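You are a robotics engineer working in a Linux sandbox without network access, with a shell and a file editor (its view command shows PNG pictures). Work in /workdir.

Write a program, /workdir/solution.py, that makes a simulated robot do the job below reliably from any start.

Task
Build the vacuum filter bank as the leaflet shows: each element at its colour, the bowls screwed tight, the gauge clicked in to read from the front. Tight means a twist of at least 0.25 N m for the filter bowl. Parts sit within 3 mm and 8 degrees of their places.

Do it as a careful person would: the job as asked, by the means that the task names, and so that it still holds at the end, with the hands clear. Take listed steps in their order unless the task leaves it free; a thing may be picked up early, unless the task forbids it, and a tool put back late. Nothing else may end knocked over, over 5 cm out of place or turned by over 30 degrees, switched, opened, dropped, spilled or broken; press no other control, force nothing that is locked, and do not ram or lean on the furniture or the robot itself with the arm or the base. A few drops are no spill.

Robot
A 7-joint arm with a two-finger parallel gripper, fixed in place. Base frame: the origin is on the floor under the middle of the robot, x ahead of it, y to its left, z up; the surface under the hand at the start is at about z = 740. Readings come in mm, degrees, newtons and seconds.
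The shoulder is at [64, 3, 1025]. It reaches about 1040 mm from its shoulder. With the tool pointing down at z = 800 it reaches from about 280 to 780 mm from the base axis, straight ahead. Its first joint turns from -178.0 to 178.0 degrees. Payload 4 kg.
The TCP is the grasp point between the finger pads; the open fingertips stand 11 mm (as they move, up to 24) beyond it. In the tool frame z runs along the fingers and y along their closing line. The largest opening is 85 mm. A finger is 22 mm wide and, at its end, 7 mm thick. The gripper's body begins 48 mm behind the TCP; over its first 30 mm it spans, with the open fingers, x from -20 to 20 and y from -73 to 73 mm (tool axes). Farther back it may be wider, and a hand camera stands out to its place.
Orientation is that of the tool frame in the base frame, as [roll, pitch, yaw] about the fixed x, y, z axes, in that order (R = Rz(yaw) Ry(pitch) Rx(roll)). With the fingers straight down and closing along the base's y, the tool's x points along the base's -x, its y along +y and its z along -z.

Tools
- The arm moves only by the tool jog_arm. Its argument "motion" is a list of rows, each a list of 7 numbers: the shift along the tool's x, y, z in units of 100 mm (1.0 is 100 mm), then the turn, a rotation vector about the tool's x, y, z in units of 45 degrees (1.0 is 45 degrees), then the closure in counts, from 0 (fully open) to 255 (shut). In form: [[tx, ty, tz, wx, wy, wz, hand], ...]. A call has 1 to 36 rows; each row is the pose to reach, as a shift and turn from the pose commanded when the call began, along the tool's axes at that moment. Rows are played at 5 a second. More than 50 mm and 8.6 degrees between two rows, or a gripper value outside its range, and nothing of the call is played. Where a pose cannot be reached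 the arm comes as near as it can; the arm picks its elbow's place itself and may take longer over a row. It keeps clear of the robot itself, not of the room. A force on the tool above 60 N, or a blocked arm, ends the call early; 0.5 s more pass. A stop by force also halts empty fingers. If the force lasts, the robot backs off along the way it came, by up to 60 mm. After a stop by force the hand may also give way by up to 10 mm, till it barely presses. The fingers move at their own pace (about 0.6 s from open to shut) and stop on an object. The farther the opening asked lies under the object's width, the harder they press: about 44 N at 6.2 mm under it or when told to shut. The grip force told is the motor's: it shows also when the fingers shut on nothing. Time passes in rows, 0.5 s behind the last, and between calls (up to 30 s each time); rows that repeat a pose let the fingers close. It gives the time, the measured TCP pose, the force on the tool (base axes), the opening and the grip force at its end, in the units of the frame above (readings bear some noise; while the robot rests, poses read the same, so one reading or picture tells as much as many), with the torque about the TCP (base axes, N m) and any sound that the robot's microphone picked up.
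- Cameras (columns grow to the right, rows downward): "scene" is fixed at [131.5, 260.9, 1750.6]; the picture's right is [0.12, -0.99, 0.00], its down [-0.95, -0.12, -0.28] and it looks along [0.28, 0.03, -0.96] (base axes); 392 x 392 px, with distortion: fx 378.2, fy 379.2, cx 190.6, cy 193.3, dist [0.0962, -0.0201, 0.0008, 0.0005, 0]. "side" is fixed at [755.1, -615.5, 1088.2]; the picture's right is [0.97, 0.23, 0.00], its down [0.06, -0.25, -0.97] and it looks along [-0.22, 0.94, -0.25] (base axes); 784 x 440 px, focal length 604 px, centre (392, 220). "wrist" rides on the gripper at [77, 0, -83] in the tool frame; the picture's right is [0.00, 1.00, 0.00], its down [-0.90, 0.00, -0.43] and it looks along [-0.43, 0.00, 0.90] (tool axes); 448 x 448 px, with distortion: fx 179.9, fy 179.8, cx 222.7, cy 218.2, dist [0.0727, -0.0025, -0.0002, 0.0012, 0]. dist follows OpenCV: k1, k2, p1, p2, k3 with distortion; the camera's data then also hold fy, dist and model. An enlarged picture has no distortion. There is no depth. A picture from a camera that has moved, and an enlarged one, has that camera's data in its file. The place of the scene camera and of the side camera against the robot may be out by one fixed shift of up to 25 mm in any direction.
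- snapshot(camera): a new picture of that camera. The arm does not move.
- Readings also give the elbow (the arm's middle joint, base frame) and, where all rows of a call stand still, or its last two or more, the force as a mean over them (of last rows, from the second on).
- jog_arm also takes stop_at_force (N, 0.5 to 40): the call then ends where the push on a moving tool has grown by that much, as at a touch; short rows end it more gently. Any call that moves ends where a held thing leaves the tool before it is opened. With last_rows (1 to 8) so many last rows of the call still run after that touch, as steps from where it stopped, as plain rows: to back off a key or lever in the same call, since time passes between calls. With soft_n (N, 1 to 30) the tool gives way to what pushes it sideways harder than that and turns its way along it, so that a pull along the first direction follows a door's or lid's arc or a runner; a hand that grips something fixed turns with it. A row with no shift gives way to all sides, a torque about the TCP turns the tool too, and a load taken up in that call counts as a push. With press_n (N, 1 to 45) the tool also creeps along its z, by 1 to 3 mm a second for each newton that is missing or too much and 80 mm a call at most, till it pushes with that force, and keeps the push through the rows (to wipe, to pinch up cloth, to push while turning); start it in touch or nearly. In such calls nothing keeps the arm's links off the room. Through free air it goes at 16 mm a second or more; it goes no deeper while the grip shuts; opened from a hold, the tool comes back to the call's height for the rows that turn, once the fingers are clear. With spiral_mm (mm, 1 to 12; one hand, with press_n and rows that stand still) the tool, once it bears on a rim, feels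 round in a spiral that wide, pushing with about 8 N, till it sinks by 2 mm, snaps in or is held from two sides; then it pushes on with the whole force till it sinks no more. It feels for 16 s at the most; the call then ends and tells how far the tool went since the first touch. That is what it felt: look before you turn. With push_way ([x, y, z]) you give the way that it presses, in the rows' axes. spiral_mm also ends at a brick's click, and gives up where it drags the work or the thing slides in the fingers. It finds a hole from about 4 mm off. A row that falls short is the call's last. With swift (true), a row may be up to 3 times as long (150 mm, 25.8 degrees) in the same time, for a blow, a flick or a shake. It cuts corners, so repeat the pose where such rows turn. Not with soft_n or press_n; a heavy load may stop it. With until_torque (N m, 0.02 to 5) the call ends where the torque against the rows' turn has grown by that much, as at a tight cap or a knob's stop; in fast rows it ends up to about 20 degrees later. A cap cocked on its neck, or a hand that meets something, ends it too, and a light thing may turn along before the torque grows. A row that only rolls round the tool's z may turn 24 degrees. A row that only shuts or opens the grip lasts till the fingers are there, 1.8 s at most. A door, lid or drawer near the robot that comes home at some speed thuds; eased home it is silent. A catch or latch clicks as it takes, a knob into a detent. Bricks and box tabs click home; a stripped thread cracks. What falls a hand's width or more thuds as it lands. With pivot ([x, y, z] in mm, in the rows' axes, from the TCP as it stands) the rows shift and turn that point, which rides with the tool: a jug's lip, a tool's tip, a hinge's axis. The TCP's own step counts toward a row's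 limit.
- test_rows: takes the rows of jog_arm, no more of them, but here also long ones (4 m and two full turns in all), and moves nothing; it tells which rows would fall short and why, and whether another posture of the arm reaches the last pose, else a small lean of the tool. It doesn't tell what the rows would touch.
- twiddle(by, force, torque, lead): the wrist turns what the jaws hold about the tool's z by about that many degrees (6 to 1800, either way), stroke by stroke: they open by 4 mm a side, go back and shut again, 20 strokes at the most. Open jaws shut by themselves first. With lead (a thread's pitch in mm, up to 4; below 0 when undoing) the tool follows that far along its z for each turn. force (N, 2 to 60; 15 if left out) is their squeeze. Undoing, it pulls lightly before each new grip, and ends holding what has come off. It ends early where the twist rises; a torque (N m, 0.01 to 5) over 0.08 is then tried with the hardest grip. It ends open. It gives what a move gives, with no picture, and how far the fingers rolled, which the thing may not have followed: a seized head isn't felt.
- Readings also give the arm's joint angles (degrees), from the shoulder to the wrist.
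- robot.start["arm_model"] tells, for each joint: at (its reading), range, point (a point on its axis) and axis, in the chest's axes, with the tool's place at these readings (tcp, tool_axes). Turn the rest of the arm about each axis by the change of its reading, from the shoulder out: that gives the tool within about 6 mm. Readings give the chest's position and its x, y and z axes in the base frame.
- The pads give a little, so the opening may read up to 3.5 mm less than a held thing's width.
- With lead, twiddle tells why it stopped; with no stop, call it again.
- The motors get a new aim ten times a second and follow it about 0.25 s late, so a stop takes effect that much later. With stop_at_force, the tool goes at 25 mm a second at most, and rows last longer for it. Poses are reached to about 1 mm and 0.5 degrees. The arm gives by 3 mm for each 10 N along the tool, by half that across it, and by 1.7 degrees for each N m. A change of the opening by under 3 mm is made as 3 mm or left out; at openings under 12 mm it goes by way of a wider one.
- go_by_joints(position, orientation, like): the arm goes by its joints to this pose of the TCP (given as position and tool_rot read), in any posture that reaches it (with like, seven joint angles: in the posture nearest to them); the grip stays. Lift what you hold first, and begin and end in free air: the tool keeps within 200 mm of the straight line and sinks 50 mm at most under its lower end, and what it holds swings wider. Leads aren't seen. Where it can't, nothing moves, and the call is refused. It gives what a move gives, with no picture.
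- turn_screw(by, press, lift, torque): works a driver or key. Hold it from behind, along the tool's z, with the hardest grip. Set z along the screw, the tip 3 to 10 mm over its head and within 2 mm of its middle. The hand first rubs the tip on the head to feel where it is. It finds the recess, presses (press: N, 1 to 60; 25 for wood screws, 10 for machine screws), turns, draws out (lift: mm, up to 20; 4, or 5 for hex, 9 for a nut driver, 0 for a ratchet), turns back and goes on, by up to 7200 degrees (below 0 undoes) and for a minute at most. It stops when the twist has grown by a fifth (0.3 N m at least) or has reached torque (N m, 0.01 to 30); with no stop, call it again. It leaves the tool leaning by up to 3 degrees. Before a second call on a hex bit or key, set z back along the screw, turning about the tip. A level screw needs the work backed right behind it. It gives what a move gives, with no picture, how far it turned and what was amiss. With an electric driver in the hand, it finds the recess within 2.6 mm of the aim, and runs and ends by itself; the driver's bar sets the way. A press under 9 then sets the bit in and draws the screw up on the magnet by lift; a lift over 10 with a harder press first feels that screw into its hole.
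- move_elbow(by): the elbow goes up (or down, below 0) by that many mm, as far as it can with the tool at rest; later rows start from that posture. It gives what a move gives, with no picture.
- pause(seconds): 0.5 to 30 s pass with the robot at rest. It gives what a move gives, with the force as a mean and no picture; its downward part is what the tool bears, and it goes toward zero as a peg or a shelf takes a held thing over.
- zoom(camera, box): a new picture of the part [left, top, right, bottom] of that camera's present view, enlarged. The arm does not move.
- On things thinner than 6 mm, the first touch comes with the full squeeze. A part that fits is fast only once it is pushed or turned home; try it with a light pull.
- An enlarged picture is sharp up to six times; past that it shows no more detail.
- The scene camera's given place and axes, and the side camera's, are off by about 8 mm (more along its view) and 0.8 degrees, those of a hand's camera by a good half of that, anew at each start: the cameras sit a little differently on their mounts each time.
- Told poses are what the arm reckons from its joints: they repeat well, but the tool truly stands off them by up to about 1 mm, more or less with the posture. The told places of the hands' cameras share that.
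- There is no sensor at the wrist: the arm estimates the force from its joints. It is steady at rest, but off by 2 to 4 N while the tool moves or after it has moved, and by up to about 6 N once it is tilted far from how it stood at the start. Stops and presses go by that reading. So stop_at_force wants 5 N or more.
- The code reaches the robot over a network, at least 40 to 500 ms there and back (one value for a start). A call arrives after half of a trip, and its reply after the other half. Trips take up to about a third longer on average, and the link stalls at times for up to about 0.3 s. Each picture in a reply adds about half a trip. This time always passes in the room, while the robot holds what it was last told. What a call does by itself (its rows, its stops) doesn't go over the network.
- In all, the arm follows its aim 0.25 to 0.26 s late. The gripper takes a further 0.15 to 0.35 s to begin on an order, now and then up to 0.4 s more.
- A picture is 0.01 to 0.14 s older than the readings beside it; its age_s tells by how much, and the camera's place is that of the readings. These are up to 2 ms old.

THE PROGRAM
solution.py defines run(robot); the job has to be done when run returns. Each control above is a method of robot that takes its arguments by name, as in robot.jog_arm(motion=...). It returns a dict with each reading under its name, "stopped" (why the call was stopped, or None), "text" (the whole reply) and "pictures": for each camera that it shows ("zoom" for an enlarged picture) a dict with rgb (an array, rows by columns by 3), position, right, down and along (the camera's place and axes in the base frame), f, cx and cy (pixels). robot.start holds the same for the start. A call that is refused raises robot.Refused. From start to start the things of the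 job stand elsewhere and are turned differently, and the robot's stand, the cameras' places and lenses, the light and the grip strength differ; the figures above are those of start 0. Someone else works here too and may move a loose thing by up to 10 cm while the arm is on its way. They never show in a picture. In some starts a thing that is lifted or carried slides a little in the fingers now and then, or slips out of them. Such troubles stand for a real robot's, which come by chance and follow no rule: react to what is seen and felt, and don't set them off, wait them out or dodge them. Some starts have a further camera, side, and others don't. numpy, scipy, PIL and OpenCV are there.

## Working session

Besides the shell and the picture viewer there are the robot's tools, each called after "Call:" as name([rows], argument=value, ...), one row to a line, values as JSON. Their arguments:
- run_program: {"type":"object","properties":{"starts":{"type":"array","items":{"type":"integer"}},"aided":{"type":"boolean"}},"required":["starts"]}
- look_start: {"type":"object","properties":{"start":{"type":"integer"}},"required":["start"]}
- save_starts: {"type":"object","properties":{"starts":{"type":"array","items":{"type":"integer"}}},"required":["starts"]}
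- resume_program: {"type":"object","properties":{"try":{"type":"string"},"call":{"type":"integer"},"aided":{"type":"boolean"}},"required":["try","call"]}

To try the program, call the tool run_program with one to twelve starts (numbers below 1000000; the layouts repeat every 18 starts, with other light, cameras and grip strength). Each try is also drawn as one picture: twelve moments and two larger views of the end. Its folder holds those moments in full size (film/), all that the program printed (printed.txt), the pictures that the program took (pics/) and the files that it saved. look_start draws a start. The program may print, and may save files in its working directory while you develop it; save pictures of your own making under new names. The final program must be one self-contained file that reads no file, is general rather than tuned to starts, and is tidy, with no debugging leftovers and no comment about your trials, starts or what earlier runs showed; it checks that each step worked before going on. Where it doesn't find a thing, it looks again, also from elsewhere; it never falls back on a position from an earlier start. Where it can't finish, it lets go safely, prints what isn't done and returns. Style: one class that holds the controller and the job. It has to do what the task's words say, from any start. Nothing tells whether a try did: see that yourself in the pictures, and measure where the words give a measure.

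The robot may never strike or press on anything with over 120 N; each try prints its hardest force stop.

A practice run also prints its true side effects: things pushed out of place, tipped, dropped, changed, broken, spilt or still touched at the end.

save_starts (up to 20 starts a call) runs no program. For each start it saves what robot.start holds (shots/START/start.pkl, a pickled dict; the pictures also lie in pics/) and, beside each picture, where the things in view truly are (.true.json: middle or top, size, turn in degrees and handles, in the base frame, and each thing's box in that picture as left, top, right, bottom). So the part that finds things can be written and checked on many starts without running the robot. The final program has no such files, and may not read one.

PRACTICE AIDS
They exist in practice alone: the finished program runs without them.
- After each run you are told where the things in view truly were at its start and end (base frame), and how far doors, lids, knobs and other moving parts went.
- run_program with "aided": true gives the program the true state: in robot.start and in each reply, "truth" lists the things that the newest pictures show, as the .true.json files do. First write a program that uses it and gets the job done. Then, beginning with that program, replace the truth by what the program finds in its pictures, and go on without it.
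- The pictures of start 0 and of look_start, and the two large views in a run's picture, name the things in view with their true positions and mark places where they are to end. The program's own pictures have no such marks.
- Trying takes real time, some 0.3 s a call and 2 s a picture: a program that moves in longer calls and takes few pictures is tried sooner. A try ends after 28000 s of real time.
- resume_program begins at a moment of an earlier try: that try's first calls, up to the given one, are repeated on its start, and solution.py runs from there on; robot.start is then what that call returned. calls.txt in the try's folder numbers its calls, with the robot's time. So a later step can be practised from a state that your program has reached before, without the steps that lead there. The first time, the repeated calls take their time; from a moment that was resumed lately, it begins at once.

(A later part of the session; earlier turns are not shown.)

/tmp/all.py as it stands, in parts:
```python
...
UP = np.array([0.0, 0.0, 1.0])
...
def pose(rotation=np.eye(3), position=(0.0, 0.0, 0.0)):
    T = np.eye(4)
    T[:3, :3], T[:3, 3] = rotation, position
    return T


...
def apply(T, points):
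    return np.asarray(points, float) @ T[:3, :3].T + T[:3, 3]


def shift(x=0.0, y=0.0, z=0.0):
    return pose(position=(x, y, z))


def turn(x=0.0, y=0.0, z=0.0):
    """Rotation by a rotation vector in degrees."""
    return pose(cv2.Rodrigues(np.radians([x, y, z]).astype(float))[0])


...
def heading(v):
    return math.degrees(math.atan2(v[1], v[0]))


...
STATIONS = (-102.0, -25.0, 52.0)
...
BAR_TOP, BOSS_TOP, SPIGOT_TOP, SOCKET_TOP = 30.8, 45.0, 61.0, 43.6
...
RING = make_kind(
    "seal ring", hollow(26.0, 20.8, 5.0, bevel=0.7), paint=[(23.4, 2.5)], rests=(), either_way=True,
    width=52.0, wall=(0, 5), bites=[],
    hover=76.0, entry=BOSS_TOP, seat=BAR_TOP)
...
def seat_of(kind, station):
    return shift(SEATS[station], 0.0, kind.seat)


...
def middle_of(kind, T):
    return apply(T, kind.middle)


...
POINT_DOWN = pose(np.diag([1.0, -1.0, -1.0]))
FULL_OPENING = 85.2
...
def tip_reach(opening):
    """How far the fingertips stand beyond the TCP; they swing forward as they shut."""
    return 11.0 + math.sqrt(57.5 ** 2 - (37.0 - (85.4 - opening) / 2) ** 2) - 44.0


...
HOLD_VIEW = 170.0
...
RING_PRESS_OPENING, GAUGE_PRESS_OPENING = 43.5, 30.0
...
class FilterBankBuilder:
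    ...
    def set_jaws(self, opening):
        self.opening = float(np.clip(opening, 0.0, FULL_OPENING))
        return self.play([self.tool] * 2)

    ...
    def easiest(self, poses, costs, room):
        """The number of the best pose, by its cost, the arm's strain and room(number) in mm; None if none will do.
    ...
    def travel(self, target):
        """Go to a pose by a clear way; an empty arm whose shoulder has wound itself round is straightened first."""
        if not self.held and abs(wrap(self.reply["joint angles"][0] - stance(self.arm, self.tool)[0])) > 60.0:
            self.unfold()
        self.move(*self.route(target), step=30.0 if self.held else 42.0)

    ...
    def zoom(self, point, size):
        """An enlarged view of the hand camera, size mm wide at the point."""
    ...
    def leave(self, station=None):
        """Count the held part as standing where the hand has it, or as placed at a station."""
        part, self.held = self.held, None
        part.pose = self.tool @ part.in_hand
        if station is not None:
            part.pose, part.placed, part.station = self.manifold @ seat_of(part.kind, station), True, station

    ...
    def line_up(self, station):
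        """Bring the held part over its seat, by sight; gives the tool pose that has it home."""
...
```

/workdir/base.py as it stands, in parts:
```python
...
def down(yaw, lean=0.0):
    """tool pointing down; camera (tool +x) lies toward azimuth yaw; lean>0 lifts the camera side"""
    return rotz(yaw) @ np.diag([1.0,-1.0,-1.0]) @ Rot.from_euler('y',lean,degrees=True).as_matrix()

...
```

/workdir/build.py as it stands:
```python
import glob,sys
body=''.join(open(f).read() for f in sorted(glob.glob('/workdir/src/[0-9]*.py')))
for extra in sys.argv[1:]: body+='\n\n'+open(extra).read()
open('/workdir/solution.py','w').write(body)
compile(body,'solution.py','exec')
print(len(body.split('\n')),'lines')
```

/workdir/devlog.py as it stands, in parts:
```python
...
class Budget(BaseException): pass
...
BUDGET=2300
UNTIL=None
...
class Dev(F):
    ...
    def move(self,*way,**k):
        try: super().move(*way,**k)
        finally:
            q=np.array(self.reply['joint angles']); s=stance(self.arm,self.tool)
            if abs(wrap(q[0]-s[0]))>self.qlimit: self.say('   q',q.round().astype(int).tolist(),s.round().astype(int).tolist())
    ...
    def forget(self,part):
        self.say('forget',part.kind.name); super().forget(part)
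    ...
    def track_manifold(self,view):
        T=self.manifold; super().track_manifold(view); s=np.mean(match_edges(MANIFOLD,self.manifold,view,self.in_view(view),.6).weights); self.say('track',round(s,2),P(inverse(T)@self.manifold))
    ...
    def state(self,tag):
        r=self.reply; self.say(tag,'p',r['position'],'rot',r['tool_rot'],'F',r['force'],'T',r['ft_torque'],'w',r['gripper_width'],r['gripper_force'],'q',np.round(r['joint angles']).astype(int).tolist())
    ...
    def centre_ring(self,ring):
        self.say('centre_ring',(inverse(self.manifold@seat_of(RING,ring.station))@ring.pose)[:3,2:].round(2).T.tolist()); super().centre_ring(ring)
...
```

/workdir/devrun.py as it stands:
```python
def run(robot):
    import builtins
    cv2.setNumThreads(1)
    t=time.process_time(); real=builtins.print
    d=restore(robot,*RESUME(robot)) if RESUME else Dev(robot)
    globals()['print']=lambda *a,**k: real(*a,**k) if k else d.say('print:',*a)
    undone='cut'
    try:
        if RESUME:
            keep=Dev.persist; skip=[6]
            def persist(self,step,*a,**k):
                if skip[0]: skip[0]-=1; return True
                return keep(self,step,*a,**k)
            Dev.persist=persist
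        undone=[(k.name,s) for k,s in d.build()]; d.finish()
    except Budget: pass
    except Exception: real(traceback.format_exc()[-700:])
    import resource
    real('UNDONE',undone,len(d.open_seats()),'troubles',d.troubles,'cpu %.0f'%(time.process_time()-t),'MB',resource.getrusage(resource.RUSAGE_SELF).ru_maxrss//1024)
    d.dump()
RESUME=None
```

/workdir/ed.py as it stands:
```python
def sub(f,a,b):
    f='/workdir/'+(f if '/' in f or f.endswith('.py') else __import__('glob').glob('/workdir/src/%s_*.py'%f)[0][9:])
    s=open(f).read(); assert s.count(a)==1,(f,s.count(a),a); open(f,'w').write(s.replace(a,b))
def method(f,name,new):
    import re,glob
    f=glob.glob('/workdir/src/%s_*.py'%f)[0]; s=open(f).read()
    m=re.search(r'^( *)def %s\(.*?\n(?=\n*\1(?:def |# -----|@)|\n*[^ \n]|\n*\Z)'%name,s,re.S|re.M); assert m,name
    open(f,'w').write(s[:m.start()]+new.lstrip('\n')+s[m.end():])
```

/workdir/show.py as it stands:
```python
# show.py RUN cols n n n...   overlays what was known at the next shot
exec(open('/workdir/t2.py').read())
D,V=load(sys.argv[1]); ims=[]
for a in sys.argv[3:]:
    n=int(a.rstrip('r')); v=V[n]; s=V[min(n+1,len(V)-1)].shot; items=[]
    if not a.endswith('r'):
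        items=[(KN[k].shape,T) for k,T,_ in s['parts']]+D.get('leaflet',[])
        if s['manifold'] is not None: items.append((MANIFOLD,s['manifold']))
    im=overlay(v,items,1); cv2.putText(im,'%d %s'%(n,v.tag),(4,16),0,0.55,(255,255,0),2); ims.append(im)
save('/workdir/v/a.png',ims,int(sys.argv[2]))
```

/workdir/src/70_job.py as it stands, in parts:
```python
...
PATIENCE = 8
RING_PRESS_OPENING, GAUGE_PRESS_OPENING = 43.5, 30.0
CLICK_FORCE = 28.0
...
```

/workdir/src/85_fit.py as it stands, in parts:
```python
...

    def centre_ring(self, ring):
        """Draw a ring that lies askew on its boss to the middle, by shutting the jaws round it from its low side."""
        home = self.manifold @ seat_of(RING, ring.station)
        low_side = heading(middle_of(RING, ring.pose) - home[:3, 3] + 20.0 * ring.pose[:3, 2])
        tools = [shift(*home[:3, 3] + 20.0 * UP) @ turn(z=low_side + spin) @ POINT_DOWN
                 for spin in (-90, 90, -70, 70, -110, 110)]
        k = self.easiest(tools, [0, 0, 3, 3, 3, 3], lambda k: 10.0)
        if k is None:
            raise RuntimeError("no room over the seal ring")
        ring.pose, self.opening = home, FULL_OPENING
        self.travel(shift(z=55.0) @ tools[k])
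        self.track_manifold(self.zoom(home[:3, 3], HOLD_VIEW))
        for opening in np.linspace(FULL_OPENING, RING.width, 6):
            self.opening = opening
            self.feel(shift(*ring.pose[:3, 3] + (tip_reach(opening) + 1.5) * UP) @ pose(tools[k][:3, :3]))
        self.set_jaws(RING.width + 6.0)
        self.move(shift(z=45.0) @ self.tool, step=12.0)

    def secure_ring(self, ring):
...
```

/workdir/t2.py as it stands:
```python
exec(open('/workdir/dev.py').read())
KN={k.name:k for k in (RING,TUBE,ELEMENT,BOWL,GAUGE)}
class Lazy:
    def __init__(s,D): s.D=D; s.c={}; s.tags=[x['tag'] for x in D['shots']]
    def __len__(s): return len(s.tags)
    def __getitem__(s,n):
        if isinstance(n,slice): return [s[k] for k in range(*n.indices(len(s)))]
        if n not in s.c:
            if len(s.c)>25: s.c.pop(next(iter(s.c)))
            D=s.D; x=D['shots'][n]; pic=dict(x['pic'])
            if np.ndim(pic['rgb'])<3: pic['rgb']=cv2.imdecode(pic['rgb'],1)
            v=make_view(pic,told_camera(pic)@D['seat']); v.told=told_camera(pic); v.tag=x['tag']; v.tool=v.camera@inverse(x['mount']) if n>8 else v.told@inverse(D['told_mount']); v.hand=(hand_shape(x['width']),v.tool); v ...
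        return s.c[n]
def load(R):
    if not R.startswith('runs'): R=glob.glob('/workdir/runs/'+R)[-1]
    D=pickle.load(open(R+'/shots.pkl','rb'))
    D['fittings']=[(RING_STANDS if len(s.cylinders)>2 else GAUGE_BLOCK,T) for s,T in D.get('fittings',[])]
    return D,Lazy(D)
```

```bash
cd /workdir && cat devlog.py; for s in 93 94 95 98 104 108; do echo == $s; grep -B3 -A3 "TROUBLE" runs/054_start$s/log.txt | cut -c1-170; done
```

```text
import pickle, time, traceback
def P(T): return '%s %s'%(np.round(T[:3,3],1).tolist(), np.round(twist_of(T)[1],1).tolist())
class Budget(BaseException): pass
LOG=None
BUDGET=2300
UNTIL=None
F=FilterBankBuilder
class Dev(F):
    troubles=0; qlimit=55
    def __init__(self,robot):
        self.shots=[]; self.tag="start"; self.cks=[]; super().__init__(Counting(robot))
    def say(self,*a):
        global LOG
        LOG=LOG or open('log.txt','w'); print('[%4.0f c%d #%d]'%(self.reply['time'],self.robot.n,len(self.shots)-1),*a,file=LOG,flush=True)
    def view_of(self,pic):
        v=self.last=super().view_of(pic); v.n=len(self.shots); q=dict(pic); q['rgb']=cv2.imencode('.png',np.asarray(pic['rgb'],np.uint8))[1]
        self.shots.append(dict(pic=q,told=self.tool@inverse(self.jaws),mount=self.mount,seat=self.camera_seat,width=self.width,tag=self.tag,manifold=self.manifold,boards=list(self.boards),parts=[(p.kind.name,p.pose,p.placed) for p in self.parts],held=self.held and (self.held.kind.name,self.held.in_hand))); return v
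    def note(self,reply):
        r=super().note(reply)
        if 'out of reach' in reply['text']: self.say('   q',np.round(reply['joint angles']).astype(int).tolist())
        extra=[l for l in reply['text'].split('\n') if l.split(':')[0] not in ('hardest press of base, trunk or arm so far','stops so far','time','position','tool_rot','force','ft_torque','gripper_width','gripper_force','joint angles','elbow','chest position','chest axes','mean force',"joints allow a turn about the tool's z of",'truth')]
        if (r or extra) and reply['time']>0: self.say('   !',reply['position'],'F',reply['force'],'w',reply['gripper_width'],(' | '.join(extra) or r).replace('the force on the tool changed by as much as was asked','TOUCH').replace("; the commanded pose now lies on the row's line, as far along as the tool got",'')[:260])
        if reply['time']>BUDGET: raise Budget()
        return r
    def move(self,*way,**k):
        try: super().move(*way,**k)
        finally:
            q=np.array(self.reply['joint angles']); s=stance(self.arm,self.tool)
            if abs(wrap(q[0]-s[0]))>self.qlimit: self.say('   q',q.round().astype(int).tolist(),s.round().astype(int).tolist())
    def unfold(self):
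        self.say('unfold'); super().unfold()
    def calibrate_camera(self):
        self.tag='cal'; super().calibrate_camera(); self.say('seat',P(self.camera_seat),'manifold',P(self.manifold))
    def locate_leaflet(self):
        self.tag='leaf'; super().locate_leaflet(); self.say('leaflet',[(T[:2,3].round(),round(heading(T[:3,0]))) for _,T in self.leaflet])
    def survey(self,**k):
        self.tag='survey'; self.say('survey begins',k,self.astray); super().survey(**k); self.say('survey: boards',[(s is RING_STANDS,T[:2,3].round()) for s,T in self.fittings],'lacking',[self.lacking(k) for k in KINDS])
    def examine(self,kind,middle):
        self.tag='examine'; p=super().examine(kind,middle); self.tag='survey'
        self.say('examine',kind.name,middle.round(),'->',p and (middle_of(kind,p.pose).round(1).tolist(),'tilt',round(angle_between(p.pose[:3,2],UP),1),round(float(p.support),2),p.station,p.placed,p.dial_read and round(heading(p.pose[:3,0]),1)))
        return p
    def dump(self):
        pickle.dump(dict(shots=self.shots,seat=self.camera_seat,manifold=self.manifold,told_mount=self.mount@inverse(self.camera_seat),labels=self.labels,boards=self.boards,leaflet=self.leaflet,fittings=self.fittings),open('shots.pkl','wb'))
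    def make_way(self,part):
        self.say('make_way',part.kind.name); super().make_way(part)
    def forget(self,part):
        self.say('forget',part.kind.name); super().forget(part)
    def verify(self,part):
        r=super().verify(part); self.say('verify',part.kind.name,r); return r
    def plan_grip(self,part):
        t=time.process_time(); g=super().plan_grip(part)
        if g is None: self.say('NO GRIP',part.kind.name,'%.1fs'%(time.process_time()-t)); return
        self.say('grip',part.kind.name,'at',part.pose[:3,3].round(),'stance',stance(self.arm,part.pose@g.pose).round().astype(int).tolist(),'lean',g.lean,'w',g.width,g.direct,'%.1fs'%(time.process_time()-t)); return g
    def confirm(self,part,view):
        self.shots[-1]['tag']='confirm'; T=part.pose
        try: super().confirm(part,view)
        finally: self.say('confirm',round(part_support(part.kind,part.pose,view,self.blockers(part)(view),.5),2),(middle_of(part.kind,part.pose)-middle_of(part.kind,T)).round(1).tolist())
    def check_hold(self,view):
        self.shots[-1]['tag']='hold'; T=self.held.in_hand; super().check_hold(view); N=self.held.in_hand; s=part_support(self.held.kind,view.tool@N,view,[view.hand],.35); self.shots[-1]['hold']=(self.held.kind.name,N)
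        self.say('hold',round(s,2),'foot moved',(N[:3,3]-T[:3,3]).round(2).tolist(),'y',middle_of(self.held.kind,N)[1].round(2),'swing',twist_of(N@inverse(T))[1].round(1).tolist(),'w',self.width,self.reply['gripper_force'])
    def note_hold(self,part,grip):
        T=inverse(self.tool)@part.pose; super().note_hold(part,grip); self.shots[-1]['tag']='ref'; self.shots[-1]['hold']=(part.kind.name,part.in_hand); self.say('ref moved',round(edge_support(part.kind.shape,self.last.tool@part.in_hand,self.last,self.blockers(part)(self.last),.5),2),(middle_of(part.kind,part.in_hand)-middle_of(part.kind,T)).round(2).tolist(),'w',self.width,self.reply['gripper_force'])
    def track_manifold(self,view):
        T=self.manifold; super().track_manifold(view); s=np.mean(match_edges(MANIFOLD,self.manifold,view,self.in_view(view),.6).weights); self.say('track',round(s,2),P(inverse(T)@self.manifold))
    def calibrate_jaws(self):
        self.tag='jaws'; super().calibrate_jaws(); self.say('jaws',self.jaws[1,3].round(2))
    def slide_in_hand(self):
        r=super().slide_in_hand(); self.say('slide_in_hand',round(r,1)); return r
    def state(self,tag):
        r=self.reply; self.say(tag,'p',r['position'],'rot',r['tool_rot'],'F',r['force'],'T',r['ft_torque'],'w',r['gripper_width'],r['gripper_force'],'q',np.round(r['joint angles']).astype(int).tolist())
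    def measure(self,part,view):
        kind, blockers = part.kind, self.in_view(view, but=part) + [(MANIFOLD, self.manifold)] * (part.kind is RING)
        home=self.manifold@seat_of(kind,part.station); T=super().measure(part,view)
        if self.shots[-1]['tag']!='hold': self.shots[-1]['tag']='measure'
        Q=T if T is not None else fit(kind.shape, home, [view], (0.3, 0.3, 3, 2, 2, 0.01), (1.5, 1, 0.7, 0.5), lambda _: blockers)
        self.say('measure',kind.name,part.station,T is not None,round(part_support(kind,Q,view,blockers,.5),2),P(inverse(home)@Q)); return T
    def lower(self,tool):
        n=self.robot.n
        try: super().lower(tool)
        finally: self.say('lower',self.held and self.held.kind.name,'calls',self.robot.n-n,'at',(inverse(tool)@self.tool)[:3,3].round(1).tolist())
    def twist(self,bowl,by,step):
        t0=self.reply['ft_torque'][2]; r=super().twist(bowl,by,step); self.state('twist by %.0f step %.0f -> %.1f %s T0 %.2f'%(by,step,r[0],r[1],t0)); return r
    def screw_down(self,bowl):
        r=super().screw_down(bowl); self.say('screwed',r,round(bowl.turned)); return r
    def centre_ring(self,ring):
        self.say('centre_ring',(inverse(self.manifold@seat_of(RING,ring.station))@ring.pose)[:3,2:].round(2).T.tolist()); super().centre_ring(ring)
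    def set_down(self):
        self.say('set_down',self.held.kind.name); return super().set_down()
    def install(self,kind,station):
        if kind.name==UNTIL: raise Budget()
        self.say('== install',kind.name,station); super().install(kind,station)
    def persist(self,step,*a,**k):
        name=getattr(step,'__name__','')
        if name=='install': checkpoint(self,a[0].name)
        def logged(*a):
            try: step(*a)
            except (RuntimeError,ValueError,self.robot.Refused) as e: self.say('!! TROUBLE in',name,':',str(e)[:200],traceback.format_exc()[-900:] if isinstance(e,ValueError) else ''); self.troubles+=1; raise
        return super().persist(logged,*a,**k)
CONST={id(v):k for k,v in dict(HANGING_RING=HANGING_RING,RING=RING,TUBE=TUBE,ELEMENT=ELEMENT,BOWL=BOWL,GAUGE=GAUGE,MANIFOLD=MANIFOLD,BOARD=BOARD,RING_STANDS=RING_STANDS,GAUGE_BLOCK=GAUGE_BLOCK,LEAFLET=LEAFLET,TABLE=TABLE,COLUMN_AND_MAST=COLUMN_AND_MAST).items()}
class Pk(pickle.Pickler):
    def persistent_id(self,o): return CONST.get(id(o))
class Upk(pickle.Unpickler):
    def persistent_load(self,k): return globals()[k]
class Counting:
    def __init__(self,robot,n=0): self.r=robot; self.n=n; self.start=robot.start; self.Refused=robot.Refused
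    def __getattr__(self,k):
        def f(**a):
            self.n+=1; return getattr(self.r,k)(**a)
        return f
def checkpoint(d,tag=''):
    Pk(open('ck_%d.pkl'%d.robot.n,'wb')).dump({k:v for k,v in vars(d).items() if k not in ('robot','shots','last')})
def restore(robot,run,n,at=None,patch=None):
    d=Dev.__new__(Dev); vars(d).update(Upk(open('/workdir/runs/%s/ck_%d.pkl'%(run,n),'rb')).load()); d.robot=Counting(robot,at or n); d.shots=[]
    vars(d).setdefault('vain_searches',0)
    if at: d.note(robot.start); d.opening=d.width
    if patch: patch(d)
    return d
== 93
[1128 c399 #106] grip filter bowl at [684. 211. 775.] stance [16, 692, 786, -9, -11, -39] lean 105 w 49.0 False 0.1s
[1136 c402 #107] forget filter bowl
[1136 c402 #107] confirm 0.15 [0.0, 0.0, 0.0]
[1136 c402 #107] !! TROUBLE in install : the filter bowl is not where it was 
[1136 c402 #107] print: trouble: the filter bowl is not where it was
[1139 c403 #107] == install filter bowl 2
[1139 c403 #107] survey begins {} [715.57295351 198.08459098 740.        ]
== 94
[ 875 c295 #100] grip filter element at [158. 595. 748.] stance [81, 603, 792, 0, 0, 6] lean 0 w 32.9 True 0.2s
[ 883 c297 #101] confirm 0.88 [-0.5, 0.2, -0.0]
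[ 892 c300 #101] forget filter element
[ 892 c300 #101] !! TROUBLE in install : the jaws did not shut on the filter element 
[ 892 c300 #101] print: trouble: the jaws did not shut on the filter element
[ 898 c303 #101] == install filter element 1
[ 898 c303 #101] survey begins {} [157.1554454  594.86141729 740.        ]
--
[1272 c433 #119] grip filter bowl at [625. 262. 774.] stance [22, 578, 783, 17, -26, -146] lean 60 w 49.0 False 4.0s
[1287 c436 #120] forget filter bowl
[1287 c436 #120] confirm 0.08 [0.0, 0.0, 0.0]
[1287 c436 #120] !! TROUBLE in install : the filter bowl is not where it was 
[1287 c436 #120] print: trouble: the filter bowl is not where it was
[1290 c437 #120] == install filter bowl 2
[1290 c437 #120] survey begins {} [605.75505118 233.51672648 740.        ]
== 95
[ 963 c347 #102] grip filter bowl at [751. 108. 748.] stance [9, 700, 807, 0, 0, -4] lean 0 w 49.0 True 0.1s
[ 970 c350 #103] confirm 0.7 [-0.6, 0.1, 0.0]
[ 979 c353 #103] forget filter bowl
[ 979 c353 #103] !! TROUBLE in install : the jaws did not shut on the filter bowl 
[ 979 c353 #103] print: trouble: the jaws did not shut on the filter bowl
[ 983 c356 #103] == install filter bowl 1
[ 983 c356 #103] survey begins {} [750.71518467 108.26537391 740.        ]
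== 98
[1119 c376 #97] grip filter bowl at [ 492. -227.  774.] stance [-25, 444, 783, -10, -15, 148] lean 75 w 49.0 False 0.1s
[1122 c378 #98] forget filter bowl
[1122 c378 #98] confirm 0.15 [0.0, 0.0, 0.0]
[1122 c378 #98] !! TROUBLE in install : the filter bowl is not where it was 
[1122 c378 #98] print: trouble: the filter bowl is not where it was
[1124 c379 #98] == install filter bowl 2
[1124 c379 #98] survey begins {} [ 472.9990655  -198.80587415  740.        ]
== 104
[ 528 c192 #70] grip core tube at [251. 630. 748.] stance [73, 669, 771, -7, -13, 154] lean 75 w 16.0 False 10.3s
[ 549 c195 #71] confirm 0.86 [0.3, -0.7, -0.0]
[ 558 c198 #71] forget core tube
[ 558 c198 #71] !! TROUBLE in install : the jaws did not shut on the core tube 
[ 558 c198 #71] print: trouble: the jaws did not shut on the core tube
[ 564 c201 #71] == install core tube 2
[ 564 c201 #71] survey begins {} [268.5052353  647.64978848 740.        ]
--
[1132 c416 #113] grip filter bowl at [660.  62. 774.] stance [6, 651, 785, 0, 2, 8] lean 90 w 49.0 False 0.1s
[1137 c418 #114] forget filter bowl
[1137 c418 #114] confirm 0.09 [0.0, 0.0, 0.0]
[1137 c418 #114] !! TROUBLE in install : the filter bowl is not where it was 
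[1137 c418 #114] print: trouble: the filter bowl is not where it was
[1139 c419 #114] == install filter bowl 2
[1139 c419 #114] survey begins {} [693.57811315  69.9992307  740.        ]
== 108
[1039 c379 #101] grip filter bowl at [707.  10. 774.] stance [3, 685, 785, -1, 1, 35] lean 90 w 49.0 False 0.1s
[1043 c381 #102] forget filter bowl
[1043 c381 #102] confirm 0.07 [0.0, 0.0, 0.0]
[1043 c381 #102] !! TROUBLE in install : the filter bowl is not where it was 
[1043 c381 #102] print: trouble: the filter bowl is not where it was
[1045 c382 #102] == install filter bowl 2
[1045 c382 #102] survey begins {} [733.43287082  30.89630685 740.        ]
```

```bash
cd /workdir && cp -r src /tmp/src_054 && ls runs/054_start92/ck_* | tr '\n' ' ' && sed -n 93,100p runs/054_start92/calls.txt | cut -c1-160 && cat > /tmp/e1.py <<'EOF'
exec(open('/workdir/ed.py').read())
method('85','centre_ring','''    def centre_ring(self, ring):
        """Level a ring that lies askew on its boss with one finger on its high side, and shove it in with the other."""
        axis = apply(self.manifold @ seat_of(RING, ring.station), (BOSS_TOP - BAR_TOP + RING.height) * UP)
        aside = middle_of(RING, ring.pose) - axis
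        frame = shift(*axis) @ turn(z=heading(aside + 20.0 * ring.pose[:3, 2]))
        fingers = turn(y=10.0) @ shift(RING_SHOVE_OPENING / 2, 0.0, tip_reach(RING_SHOVE_OPENING))
        tools = [fingers @ turn(z=spin) @ POINT_DOWN for spin in (-90, 90)]
        start = frame @ shift(x=max(aside @ frame[:3, 0] - 17.5, -19.5))
        k = self.easiest([start @ tool for tool in tools], [0.0, 0.0], lambda k: 10.0)
        if k is None:
            raise RuntimeError("no room over the seal ring")
        ring.pose, self.opening = self.manifold @ seat_of(RING, ring.station), RING_SHOVE_OPENING
        self.travel(shift(z=40.0) @ start @ tools[k])
        self.track_manifold(self.zoom(axis, HOLD_VIEW))
        for place in (start @ shift(z=0.5), frame @ shift(-18.0, 0.0, 0.5), frame @ shift(-21.0, 0.0, -4.0)):
            self.feel(place @ tools[k], step=2.5)
        self.move(shift(z=45.0) @ frame @ shift(x=-15.0) @ tools[k], step=12.0)
''')
sub('70','RING_PRESS_OPENING, GAUGE_PRESS_OPENING = 43.5, 30.0','RING_SHOVE_OPENING, RING_PRESS_OPENING, GAUGE_PRESS_OPENING = 47.5, 43.5, 30.0')
EOF
python3 /tmp/e1.py && cat > devres.py <<'EOF'
def RESUME(robot):
    global BUDGET, UNTIL
    t=robot.start['time']; BUDGET=t+200
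    def P0(d):
        keep=Dev.install
        def install(self,kind,station):
            if station!=0: raise Budget()
            keep(self,kind,station)
        Dev.install=install
        feel=Dev.feel
        def f(self,*a,**k):
            r=feel(self,*a,**k); self.state('feel'); self.tag='feel'; self.zoom(apply(self.manifold,(STATIONS[0],0,45)),110.0); return r
        Dev.feel=f
    if abs(t-335)<2: return '054_start92',97,None,P0
    if abs(t-557)<2: return '054_start92',214,None,P0
EOF
python3 build.py devlog.py devrun.py devres.py && cat > /tmp/t1.py <<'EOF'
exec(open('/workdir/t2.py').read())
f=turn(y=10.0) @ shift(47.5/2,0,tip_reach(47.5))
for spin in (-90,90):
    T=f@turn(z=spin)@POINT_DOWN
    print([apply(T,(0,s*(47.5/2+d),tip_reach(47.5))).round(1) for s in (-1,1) for d in (0,7)])
EOF
python3 /tmp/t1.py
```

```text
runs/054_start92/ck_125.pkl runs/054_start92/ck_152.pkl runs/054_start92/ck_182.pkl runs/054_start92/ck_210.pkl runs/054_start92/ck_214.pkl runs/054_start92/ck_243.pkl runs/054_start92/ck_247.pkl runs/054_start92/ck_82.pkl runs/054_start92/ck_93.pkl runs/054_start92/ck_97.pkl 93 328.5 s jog_arm
94 331.6 s jog_arm
95 331.8 s zoom
96 335.3 s jog_arm
97 335.4 s zoom
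98 339.1 s jog_arm
99 339.3 s zoom
100 344.0 s jog_arm
2316 lines
[array([46.8,  0. , -8.2]), array([53.7,  0. , -9.5]), array([ 0., -0.,  0.]), array([-6.9, -0. ,  1.2])]
[array([0., 0., 0.]), array([-6.9,  0. ,  1.2]), array([46.8, -0. , -8.2]), array([53.7, -0. , -9.5])]
```

```bash
cd /workdir && cat > /tmp/e1.py <<'EOF'
exec(open('/workdir/ed.py').read())
method('85','centre_ring','''    def centre_ring(self, ring):
        """Level a ring that lies askew on its boss with one finger on its high side, and shove it in with the other."""
        home = self.manifold @ seat_of(RING, ring.station)
        aside = middle_of(RING, ring.pose) - home[:3, 3]
        top = apply(home, (BOSS_TOP - BAR_TOP + RING.height + 0.5) * UP)
        frame = shift(*top) @ turn(z=heading(aside + 20.0 * ring.pose[:3, 2]))  # x points to the low side
        off = max(aside @ frame[:3, 0], 0.0)
        opening = max(47.5, off + 36.5)
        fingers = turn(y=10.0) @ shift(-opening / 2, 0.0, tip_reach(opening))  # from the tip of the finger that shoves
        tools = [fingers @ turn(z=spin) @ POINT_DOWN for spin in (-90, 90)]
        way = [frame @ shift(x, 0.0, z - opening * math.sin(math.radians(10.0)))
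               for x, z in ((off + 29.3, 40.0), (off + 29.3, 0.0), (28.8, 0.0), (25.8, -4.5), (32.0, 45.0))]
        k = self.easiest([way[1] @ tool for tool in tools], [0.0, 0.0], lambda k: 10.0)
        if k is None:
            raise RuntimeError("no room over the seal ring")
        ring.pose, self.opening = home, opening
        self.travel(way[0] @ tools[k])
        self.track_manifold(self.zoom(top, HOLD_VIEW))
        for place in way[1:-1]:
            self.feel(place @ tools[k], step=2.5)
        self.move(way[-1] @ tools[k], step=12.0)
''')
sub('70','RING_SHOVE_OPENING, RING_PRESS_OPENING, GAUGE_PRESS_OPENING = 47.5, 43.5, 30.0','RING_PRESS_OPENING, GAUGE_PRESS_OPENING = 43.5, 30.0')
EOF
python3 /tmp/e1.py && python3 build.py devlog.py devrun.py devres.py
```

```text
2320 lines
```

Call:
resume_program(try="054_start92", call=97)

```text
start 92: the program ran to its end; ended at 437 s after 61 calls; force stops 0; side effects: none; picture: runs/055_start92/film.png
truly, at the start (base frame, mm): filter manifold middle [373.0, 312.0, 770.0], turned -51.0 degrees; seal ring middle [54.0, 556.0, 760.0], turned 135.0 degrees; core tube middle [37.0, 503.0, 773.0], turned 36.0 degrees; white filter element middle [257.0, 548.0, 769.0], turned 78.0 degrees; seal ring middle [115.0, 496.0, 760.0], turned 135.0 degrees; core tube middle [146.0, 561.0, 773.0], turned -121.0 degrees; yellow filter element middle [134.0, 678.0, 769.0], turned 144.0 degrees; seal ring middle [175.0, 436.0, 760.0], turned 135.0 degrees; core tube middle [248.0, 298.0, 765.0], turned 51.0 degrees; green filter element middle [218.0, 600.0, 769.0], turned 135.0 degrees; filter bowl middle [590.0, 211.0, 782.0], turned 132.0 degrees; filter bowl middle [641.0, 140.0, 773.0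], turned -85.0 degrees; filter bowl middle [703.0, 84.0, 782.0], turned 132.0 degrees; vacuum gauge middle [582.0, 103.0, 762.0], turned -4.0 degrees; leaflet middle [652.0, 525.0, 873.0], turned -60.0 degrees; parts board middle [161.0, 543.0, 750.0], turned -45.0 degrees
truly, at the end (base frame, mm): filter manifold middle [373.0, 312.0, 770.0], turned -51.0 degrees; seal ring middle [298.0, 397.0, 783.0], turned 49.0 degrees; core tube middle [37.0, 503.0, 773.0], turned 36.0 degrees; white filter element middle [257.0, 548.0, 769.0], turned 78.0 degrees; seal ring middle [115.0, 496.0, 760.0], turned 135.0 degrees; core tube middle [146.0, 561.0, 773.0], turned -121.0 degrees; yellow filter element middle [134.0, 678.0, 769.0], turned 144.0 degrees; seal ring middle [175.0, 436.0, 760.0], turned 135.0 degrees; core tube middle [248.0, 298.0, 765.0], turned 51.0 degrees; green filter element middle [218.0, 600.0, 769.0], turned 135.0 degrees; filter bowl middle [590.0, 211.0, 782.0], turned 132.0 degrees; filter bowl middle [641.0, 140.0, 773.0], turned -85.0 degrees; filter bowl middle [703.0, 84.0, 782.0], turned 132.0 degrees; vacuum gauge middle [582.0, 103.0, 762.0], turned -4.0 degrees; parts board middle [161.0, 543.0, 750.0], turned -45.0 degrees
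UNDONE cut 13 troubles 3 cpu 5 MB 121
```

```bash
cd /workdir && cut -c1-200 runs/055_start92/log.txt && python3 show.py 055_start92 4 0r 1r 2r 3r 4r 5r 6r 7r
```

```text
[ 335 c97 #-1] == install seal ring 0
[ 335 c97 #-1] centre_ring [[-0.43, -0.04, 0.9], [-9.14, -1.7, 11.61]]
[ 338 c99 #0] track 0.78 [0.9, -0.6, -0.7] [-0.0, 0.0, -0.4]
[ 343 c100 #0] feel p [294.6, 405.0, 808.0] rot [170.3, 0.0, 46.8] F [0.0, 0.1, 1.3] T [-0.07, -0.22, 0.18] w 47.9 0.1 q [71, 40, 8, 98, 6, 45, -22]
[ 346 c102 #1] feel p [302.6, 398.0, 808.4] rot [169.8, -0.1, 47.3] F [-0.7, 1.1, -0.5] T [-0.38, -0.42, 0.18] w 47.9 0.0 q [70, 40, 8, 98, 7, 45, -21]
[ 348 c104 #2] feel p [304.9, 395.8, 803.6] rot [170.3, 0.0, 46.8] F [0.9, 0.7, 1.1] T [-0.2, -0.16, 0.22] w 47.9 0.1 q [69, 40, 8, 99, 6, 44, -21]
[ 357 c109 #3] feel p [309.5, 391.3, 797.6] rot [-179.4, 0.0, 47.2] F [-0.1, -1.0, 9.3] T [0.06, 0.15, 0.18] w 44.5 1.2 q [57, 39, 1, 102, -2, 39, -8]
[ 360 c113 #5] track 0.77 [0.1, 0.0, -0.1] [-0.0, -0.0, 0.1]
[ 360 c113 #5] measure seal ring 0 False 0.18 [-0.0, -0.0, 1.4] [-0.5, -0.1, -0.0]
[ 368 c116 #5]    ! [309.6, 390.4, 809.8] F [-1.4, -1.3, 1.8] w 44.1 stopped in row 10: TOUCH
[ 368 c116 #5] feel p [309.6, 390.4, 809.8] rot [-179.6, 0.2, 136.8] F [-1.4, -1.3, 1.8] T [0.02, -0.08, -0.01] w 44.1 2.0 q [43, 40, -21, 100, 20, 44, 62]
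[ 370 c119 #7] track 0.81 [-0.1, -0.3, -0.1] [-0.0, -0.0, 0.1]
[ 370 c119 #7] measure seal ring 0 False 0.25 [-0.0, -0.0, -2.1] [0.0, -0.3, -0.0]
[ 374 c121 #8] track 0.85 [0.4, -0.2, -0.3] [-0.0, -0.0, -0.0]
[ 374 c121 #8] measure seal ring 0 False 0.07 [0.0, -0.0, 0.6] [0.0, 0.0, 0.0]
[ 377 c123 #9] track 0.86 [-1.4, 0.9, 0.7] [-0.0, 0.0, 0.2]
[ 377 c123 #9] measure seal ring 0 False 0.23 [-0.1, -0.1, 2.0] [0.3, -0.6, -0.0]
[ 381 c125 #10] track 0.84 [1.3, -0.7, 0.2] [-0.0, -0.0, -0.3]
[ 381 c125 #10] measure seal ring 0 False 0.12 [0.0, -0.0, -0.9] [-0.1, 0.8, 0.0]
[ 381 c125 #10] verify seal ring False
[ 381 c125 #10] forget seal ring
[ 381 c125 #10] !! TROUBLE in install : the seal ring is not home 
[ 381 c125 #10] print: trouble: the seal ring is not home
[ 383 c126 #10] == install seal ring 0
[ 390 c130 #12] examine seal ring [310. 390. 774.] -> ([300.2, 398.2, 784.8], 'tilt', 25.3, 0.79, 0, True, False)
[ 390 c130 #12] survey begins {} [309.76687136 390.16832581 740.        ]
[ 390 c130 #12] survey: boards [(True, array([160., 541.])), (False, array([603., 112.]))] lacking [0, 0, 0, 0, 0]
[ 390 c130 #12] == install seal ring 0
[ 390 c130 #12] centre_ring [[-0.42, -0.07, 0.9], [-11.21, -2.26, 11.42]]
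[ 393 c132 #13] track 0.78 [-0.5, 0.2, -0.3] [-0.0, -0.0, -0.1]
[ 398 c133 #13] feel p [294.0, 404.7, 807.4] rot [170.1, -0.1, 49.3] F [0.3, 1.0, 1.0] T [-0.19, -0.18, -0.08] w 48.6 0.1 q [70, 40, 6, 98, 8, 45, -22]
[ 401 c135 #14] feel p [302.7, 395.9, 807.8] rot [170.1, -0.2, 49.3] F [-0.4, 1.7, 0.3] T [-0.37, -0.3, -0.16] w 48.6 0.1 q [68, 40, 6, 99, 9, 44, -21]
[ 403 c137 #15] feel p [305.6, 393.6, 803.0] rot [169.6, -0.2, 49.3] F [-0.2, 0.6, 0.0] T [-0.18, -0.29, 0.06] w 48.6 0.0 q [68, 40, 6, 100, 9, 43, -21]
[ 412 c142 #16] feel p [309.2, 390.5, 793.0] rot [179.9, 0.0, 49.4] F [0.8, -1.5, 2.9] T [0.27, 0.05, 0.17] w 42.9 0.0 q [57, 40, -1, 102, 1, 38, -9]
[ 414 c145 #18] track 0.78 [0.1, 0.2, -0.1] [-0.0, -0.0, 0.1]
[ 414 c145 #18] measure seal ring 0 False 0.13 [0.0, 0.0, -1.1] [-0.2, 0.2, 0.0]
[ 423 c148 #18]    ! [310.8, 390.7, 810.2] F [-1.5, 0.2, 2.5] w 44.5 stopped in row 10: TOUCH
[ 423 c148 #18] feel p [310.8, 390.7, 810.2] rot [-179.8, 0.1, 139.5] F [-1.5, 0.2, 2.5] T [-0.22, -0.27, -0.13] w 44.5 3.1 q [42, 41, -24, 100, 22, 44, 63]
[ 424 c151 #20] track 0.81 [-0.1, -0.6, -0.1] [0.0, -0.0, 0.1]
[ 424 c151 #20] measure seal ring 0 False 0.2 [-0.0, 0.0, -1.3] [0.1, -0.4, -0.0]
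[ 429 c153 #21] track 0.85 [0.6, -0.0, -0.5] [-0.0, -0.0, 0.0]
[ 429 c153 #21] measure seal ring 0 False 0.08 [0.0, 0.0, 0.0] [0.0, 0.0, 0.0]
[ 432 c155 #22] track 0.87 [-1.1, 1.0, 0.8] [-0.0, 0.0, 0.2]
[ 432 c155 #22] measure seal ring 0 False 0.21 [-0.0, -0.1, 1.3] [0.5, -0.3, 0.0]
[ 436 c157 #23] track 0.86 [1.3, -0.9, 0.2] [-0.0, -0.0, -0.4]
[ 436 c157 #23] measure seal ring 0 False 0.13 [0.0, -0.0, -1.2] [0.2, 0.8, 0.0]
[ 436 c157 #23] verify seal ring False
[ 436 c157 #23] forget seal ring
[ 436 c157 #23] !! TROUBLE in install : the seal ring is not home 
[ 436 c157 #23] print: trouble: the seal ring is not home
```

View /workdir/v/a.png

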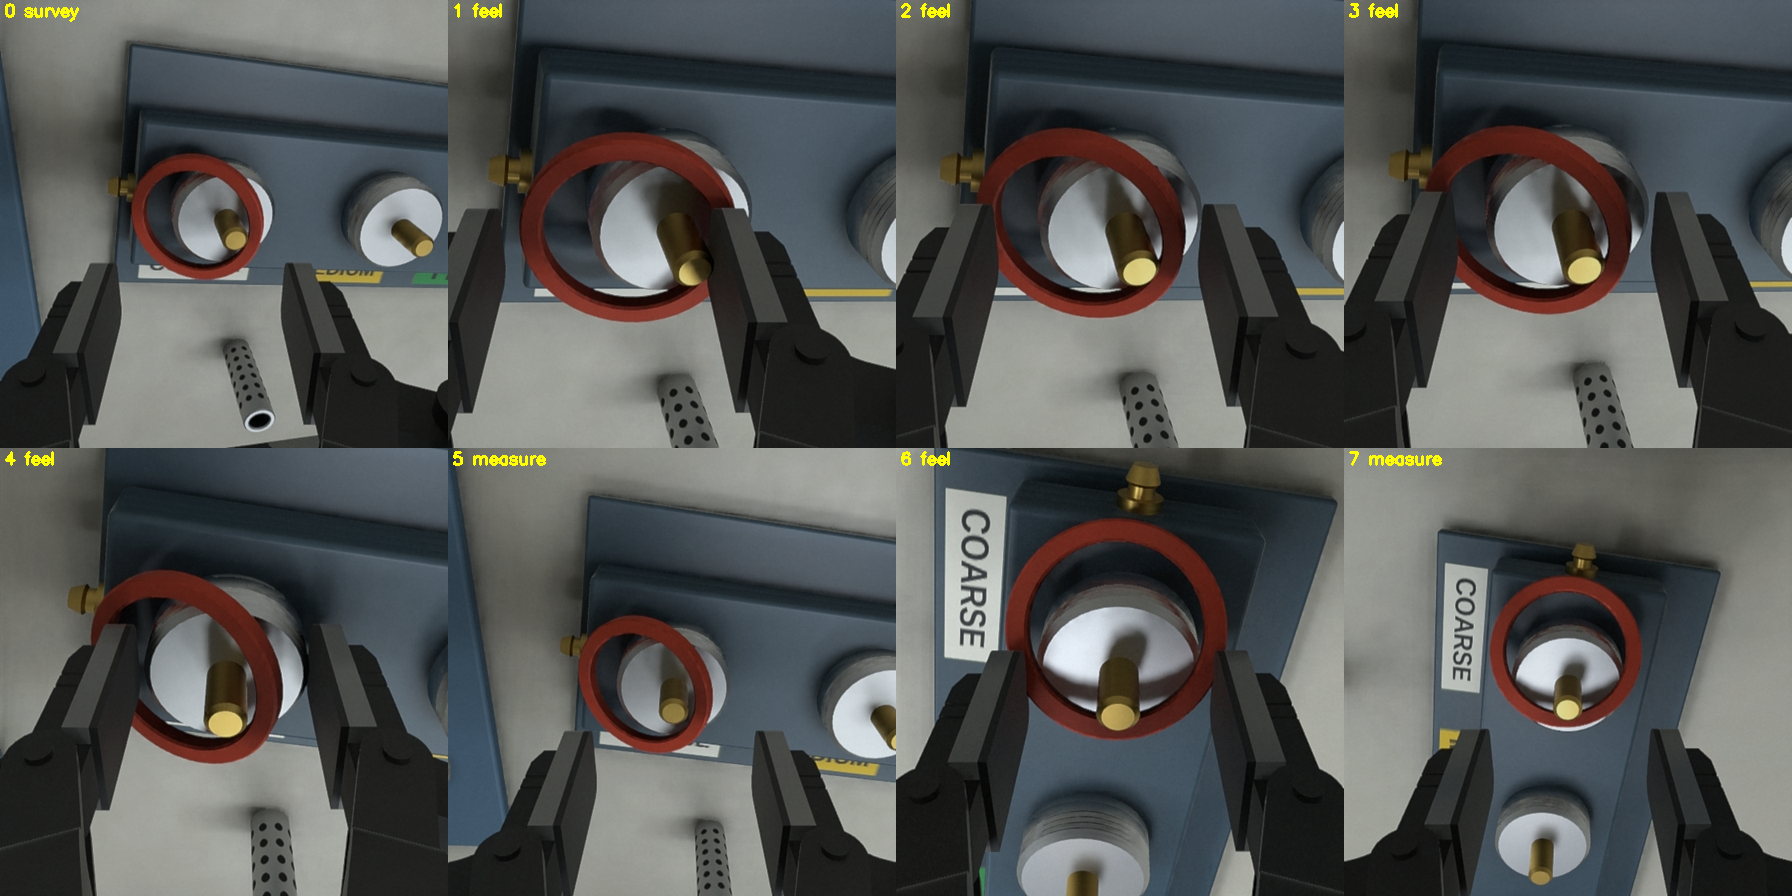

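```bash
cd /workdir && cat > /tmp/e1.py <<'EOF'
exec(open('/workdir/ed.py').read())
method('85','centre_ring','''    def centre_ring(self, ring):
        """Bring a ring that lies askew on its boss to the middle.

        One finger pushes its low side up to the boss, and on from there while the other holds its high side down.
        """
        home = self.manifold @ seat_of(RING, ring.station)
        aside = middle_of(RING, ring.pose) - home[:3, 3]
        frame = shift(*home[:3, 3]) @ turn(z=heading(aside + 20.0 * ring.pose[:3, 2]))  # x points to the low side
        beyond = max(aside @ frame[:3, 0], 0.0) + 30.0
        turns = [turn(z=spin) @ POINT_DOWN for spin in (-90, 90)]
        k = self.easiest([frame @ shift(z=25.0) @ T for T in turns], [0.0, 0.0], lambda k: 10.0)
        if k is None:
            raise RuntimeError("no room over the seal ring")

        def tip_at(x, z):
            fingers = turn(y=10.0) @ shift(-self.opening / 2, 0.0, tip_reach(self.opening)) @ turns[k]
            return frame @ shift(x, 0.0, z) @ fingers

        ring.pose, self.opening = home, FULL_OPENING - 10.0
        self.travel(tip_at(beyond, 50.0))
        self.track_manifold(self.zoom(home[:3, 3], HOLD_VIEW))
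        self.feel(tip_at(beyond, 2.0))
        self.feel(tip_at(26.5, 2.0), step=2.5)
        self.move(tip_at(30.0, 35.0), step=12.0)
        self.opening = RING_PRESS_OPENING
        self.move(tip_at(29.0, 30.0))
        for x, z in ((29.0, 12.0), (26.5, 12.0), (25.0, 8.0)):
            self.feel(tip_at(x, z), step=2.5)
        self.move(tip_at(28.0, 50.0), step=12.0)
''')
EOF
python3 /tmp/e1.py && cat > devres.py <<'EOF'
def RESUME(robot):
    global BUDGET, UNTIL
    t=robot.start['time']; BUDGET=t+420; UNTIL='core tube'
    def P0(d):
        feel=Dev.feel; cr=Dev.centre_ring; on=[False]
        def f(self,*a,**k):
            r=feel(self,*a,**k)
            if on[0]: self.state('feel'); self.tag='feel'; self.zoom(apply(self.manifold,(STATIONS[on[0]-1],0,45)),110.0)
            return r
        def c(self,ring):
            on[0]=ring.station+1
            try: cr(self,ring)
            finally: on[0]=False
        Dev.feel=f; Dev.centre_ring=c
        todo={1:(6.0,-4.0),2:(-3.0,11.0)}; ins=Dev.insert
        def insert(self,station):
            if station not in todo: return ins(self,station)
            tool=self.line_up(station); self.move(shift(*todo.pop(station),36.0)@tool,step=8.0); part=self.held
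            self.set_jaws(16.5); self.leave(); self.forget(part); self.around=16.5; raise RuntimeError('INJECTED')
        Dev.insert=insert
    if abs(t-335)<2: return '054_start92',97,None,P0
EOF
python3 build.py devlog.py devrun.py devres.py
```

```text
2334 lines
```

Call:
resume_program(try="054_start92", call=97)

```text
start 92: the program ran to its end; ended at 756 s after 243 calls; force stops 0; side effects: bank seal0 is still touched; picture: runs/056_start92/film.png
truly, at the start (base frame, mm): filter manifold middle [373.0, 312.0, 770.0], turned -51.0 degrees; seal ring middle [54.0, 556.0, 760.0], turned 135.0 degrees; core tube middle [37.0, 503.0, 773.0], turned 36.0 degrees; white filter element middle [257.0, 548.0, 769.0], turned 78.0 degrees; seal ring middle [115.0, 496.0, 760.0], turned 135.0 degrees; core tube middle [146.0, 561.0, 773.0], turned -121.0 degrees; yellow filter element middle [134.0, 678.0, 769.0], turned 144.0 degrees; seal ring middle [175.0, 436.0, 760.0], turned 135.0 degrees; core tube middle [248.0, 298.0, 765.0], turned 51.0 degrees; green filter element middle [218.0, 600.0, 769.0], turned 135.0 degrees; filter bowl middle [590.0, 211.0, 782.0], turned 132.0 degrees; filter bowl middle [641.0, 140.0, 773.0], turned -85.0 degrees; filter bowl middle [703.0, 84.0, 782.0], turned 132.0 degrees; vacuum gauge middle [582.0, 103.0, 762.0], turned -4.0 degrees; leaflet middle [652.0, 525.0, 873.0], turned -60.0 degrees; parts board middle [161.0, 543.0, 750.0], turned -45.0 degrees
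truly, at the end (base frame, mm): filter manifold middle [373.0, 312.0, 770.0], turned -51.0 degrees; seal ring middle [306.0, 391.0, 782.0], turned 48.0 degrees; core tube middle [37.0, 503.0, 773.0], turned 36.0 degrees; white filter element middle [257.0, 548.0, 769.0], turned 78.0 degrees; seal ring middle [358.0, 330.0, 772.0], turned -91.0 degrees; core tube middle [146.0, 561.0, 773.0], turned -121.0 degrees; yellow filter element middle [134.0, 678.0, 769.0], turned 144.0 degrees; seal ring middle [406.0, 270.0, 772.0], turned -142.0 degrees; core tube middle [248.0, 298.0, 765.0], turned 51.0 degrees; green filter element middle [218.0, 600.0, 769.0], turned 135.0 degrees; filter bowl middle [590.0, 211.0, 782.0], turned 132.0 degrees; filter bowl middle [641.0, 140.0, 773.0], turned -85.0 degrees; filter bowl middle [703.0, 84.0, 782.0], turned 132.0 degrees; vacuum gauge middle [582.0, 103.0, 762.0], turned -4.0 degrees; parts board middle [161.0, 543.0, 750.0], turned -45.0 degrees; leaflet middle [652.0, 525.0, 873.0], turned -60.0 degrees
UNDONE cut 11 troubles 7 cpu 24 MB 139
```

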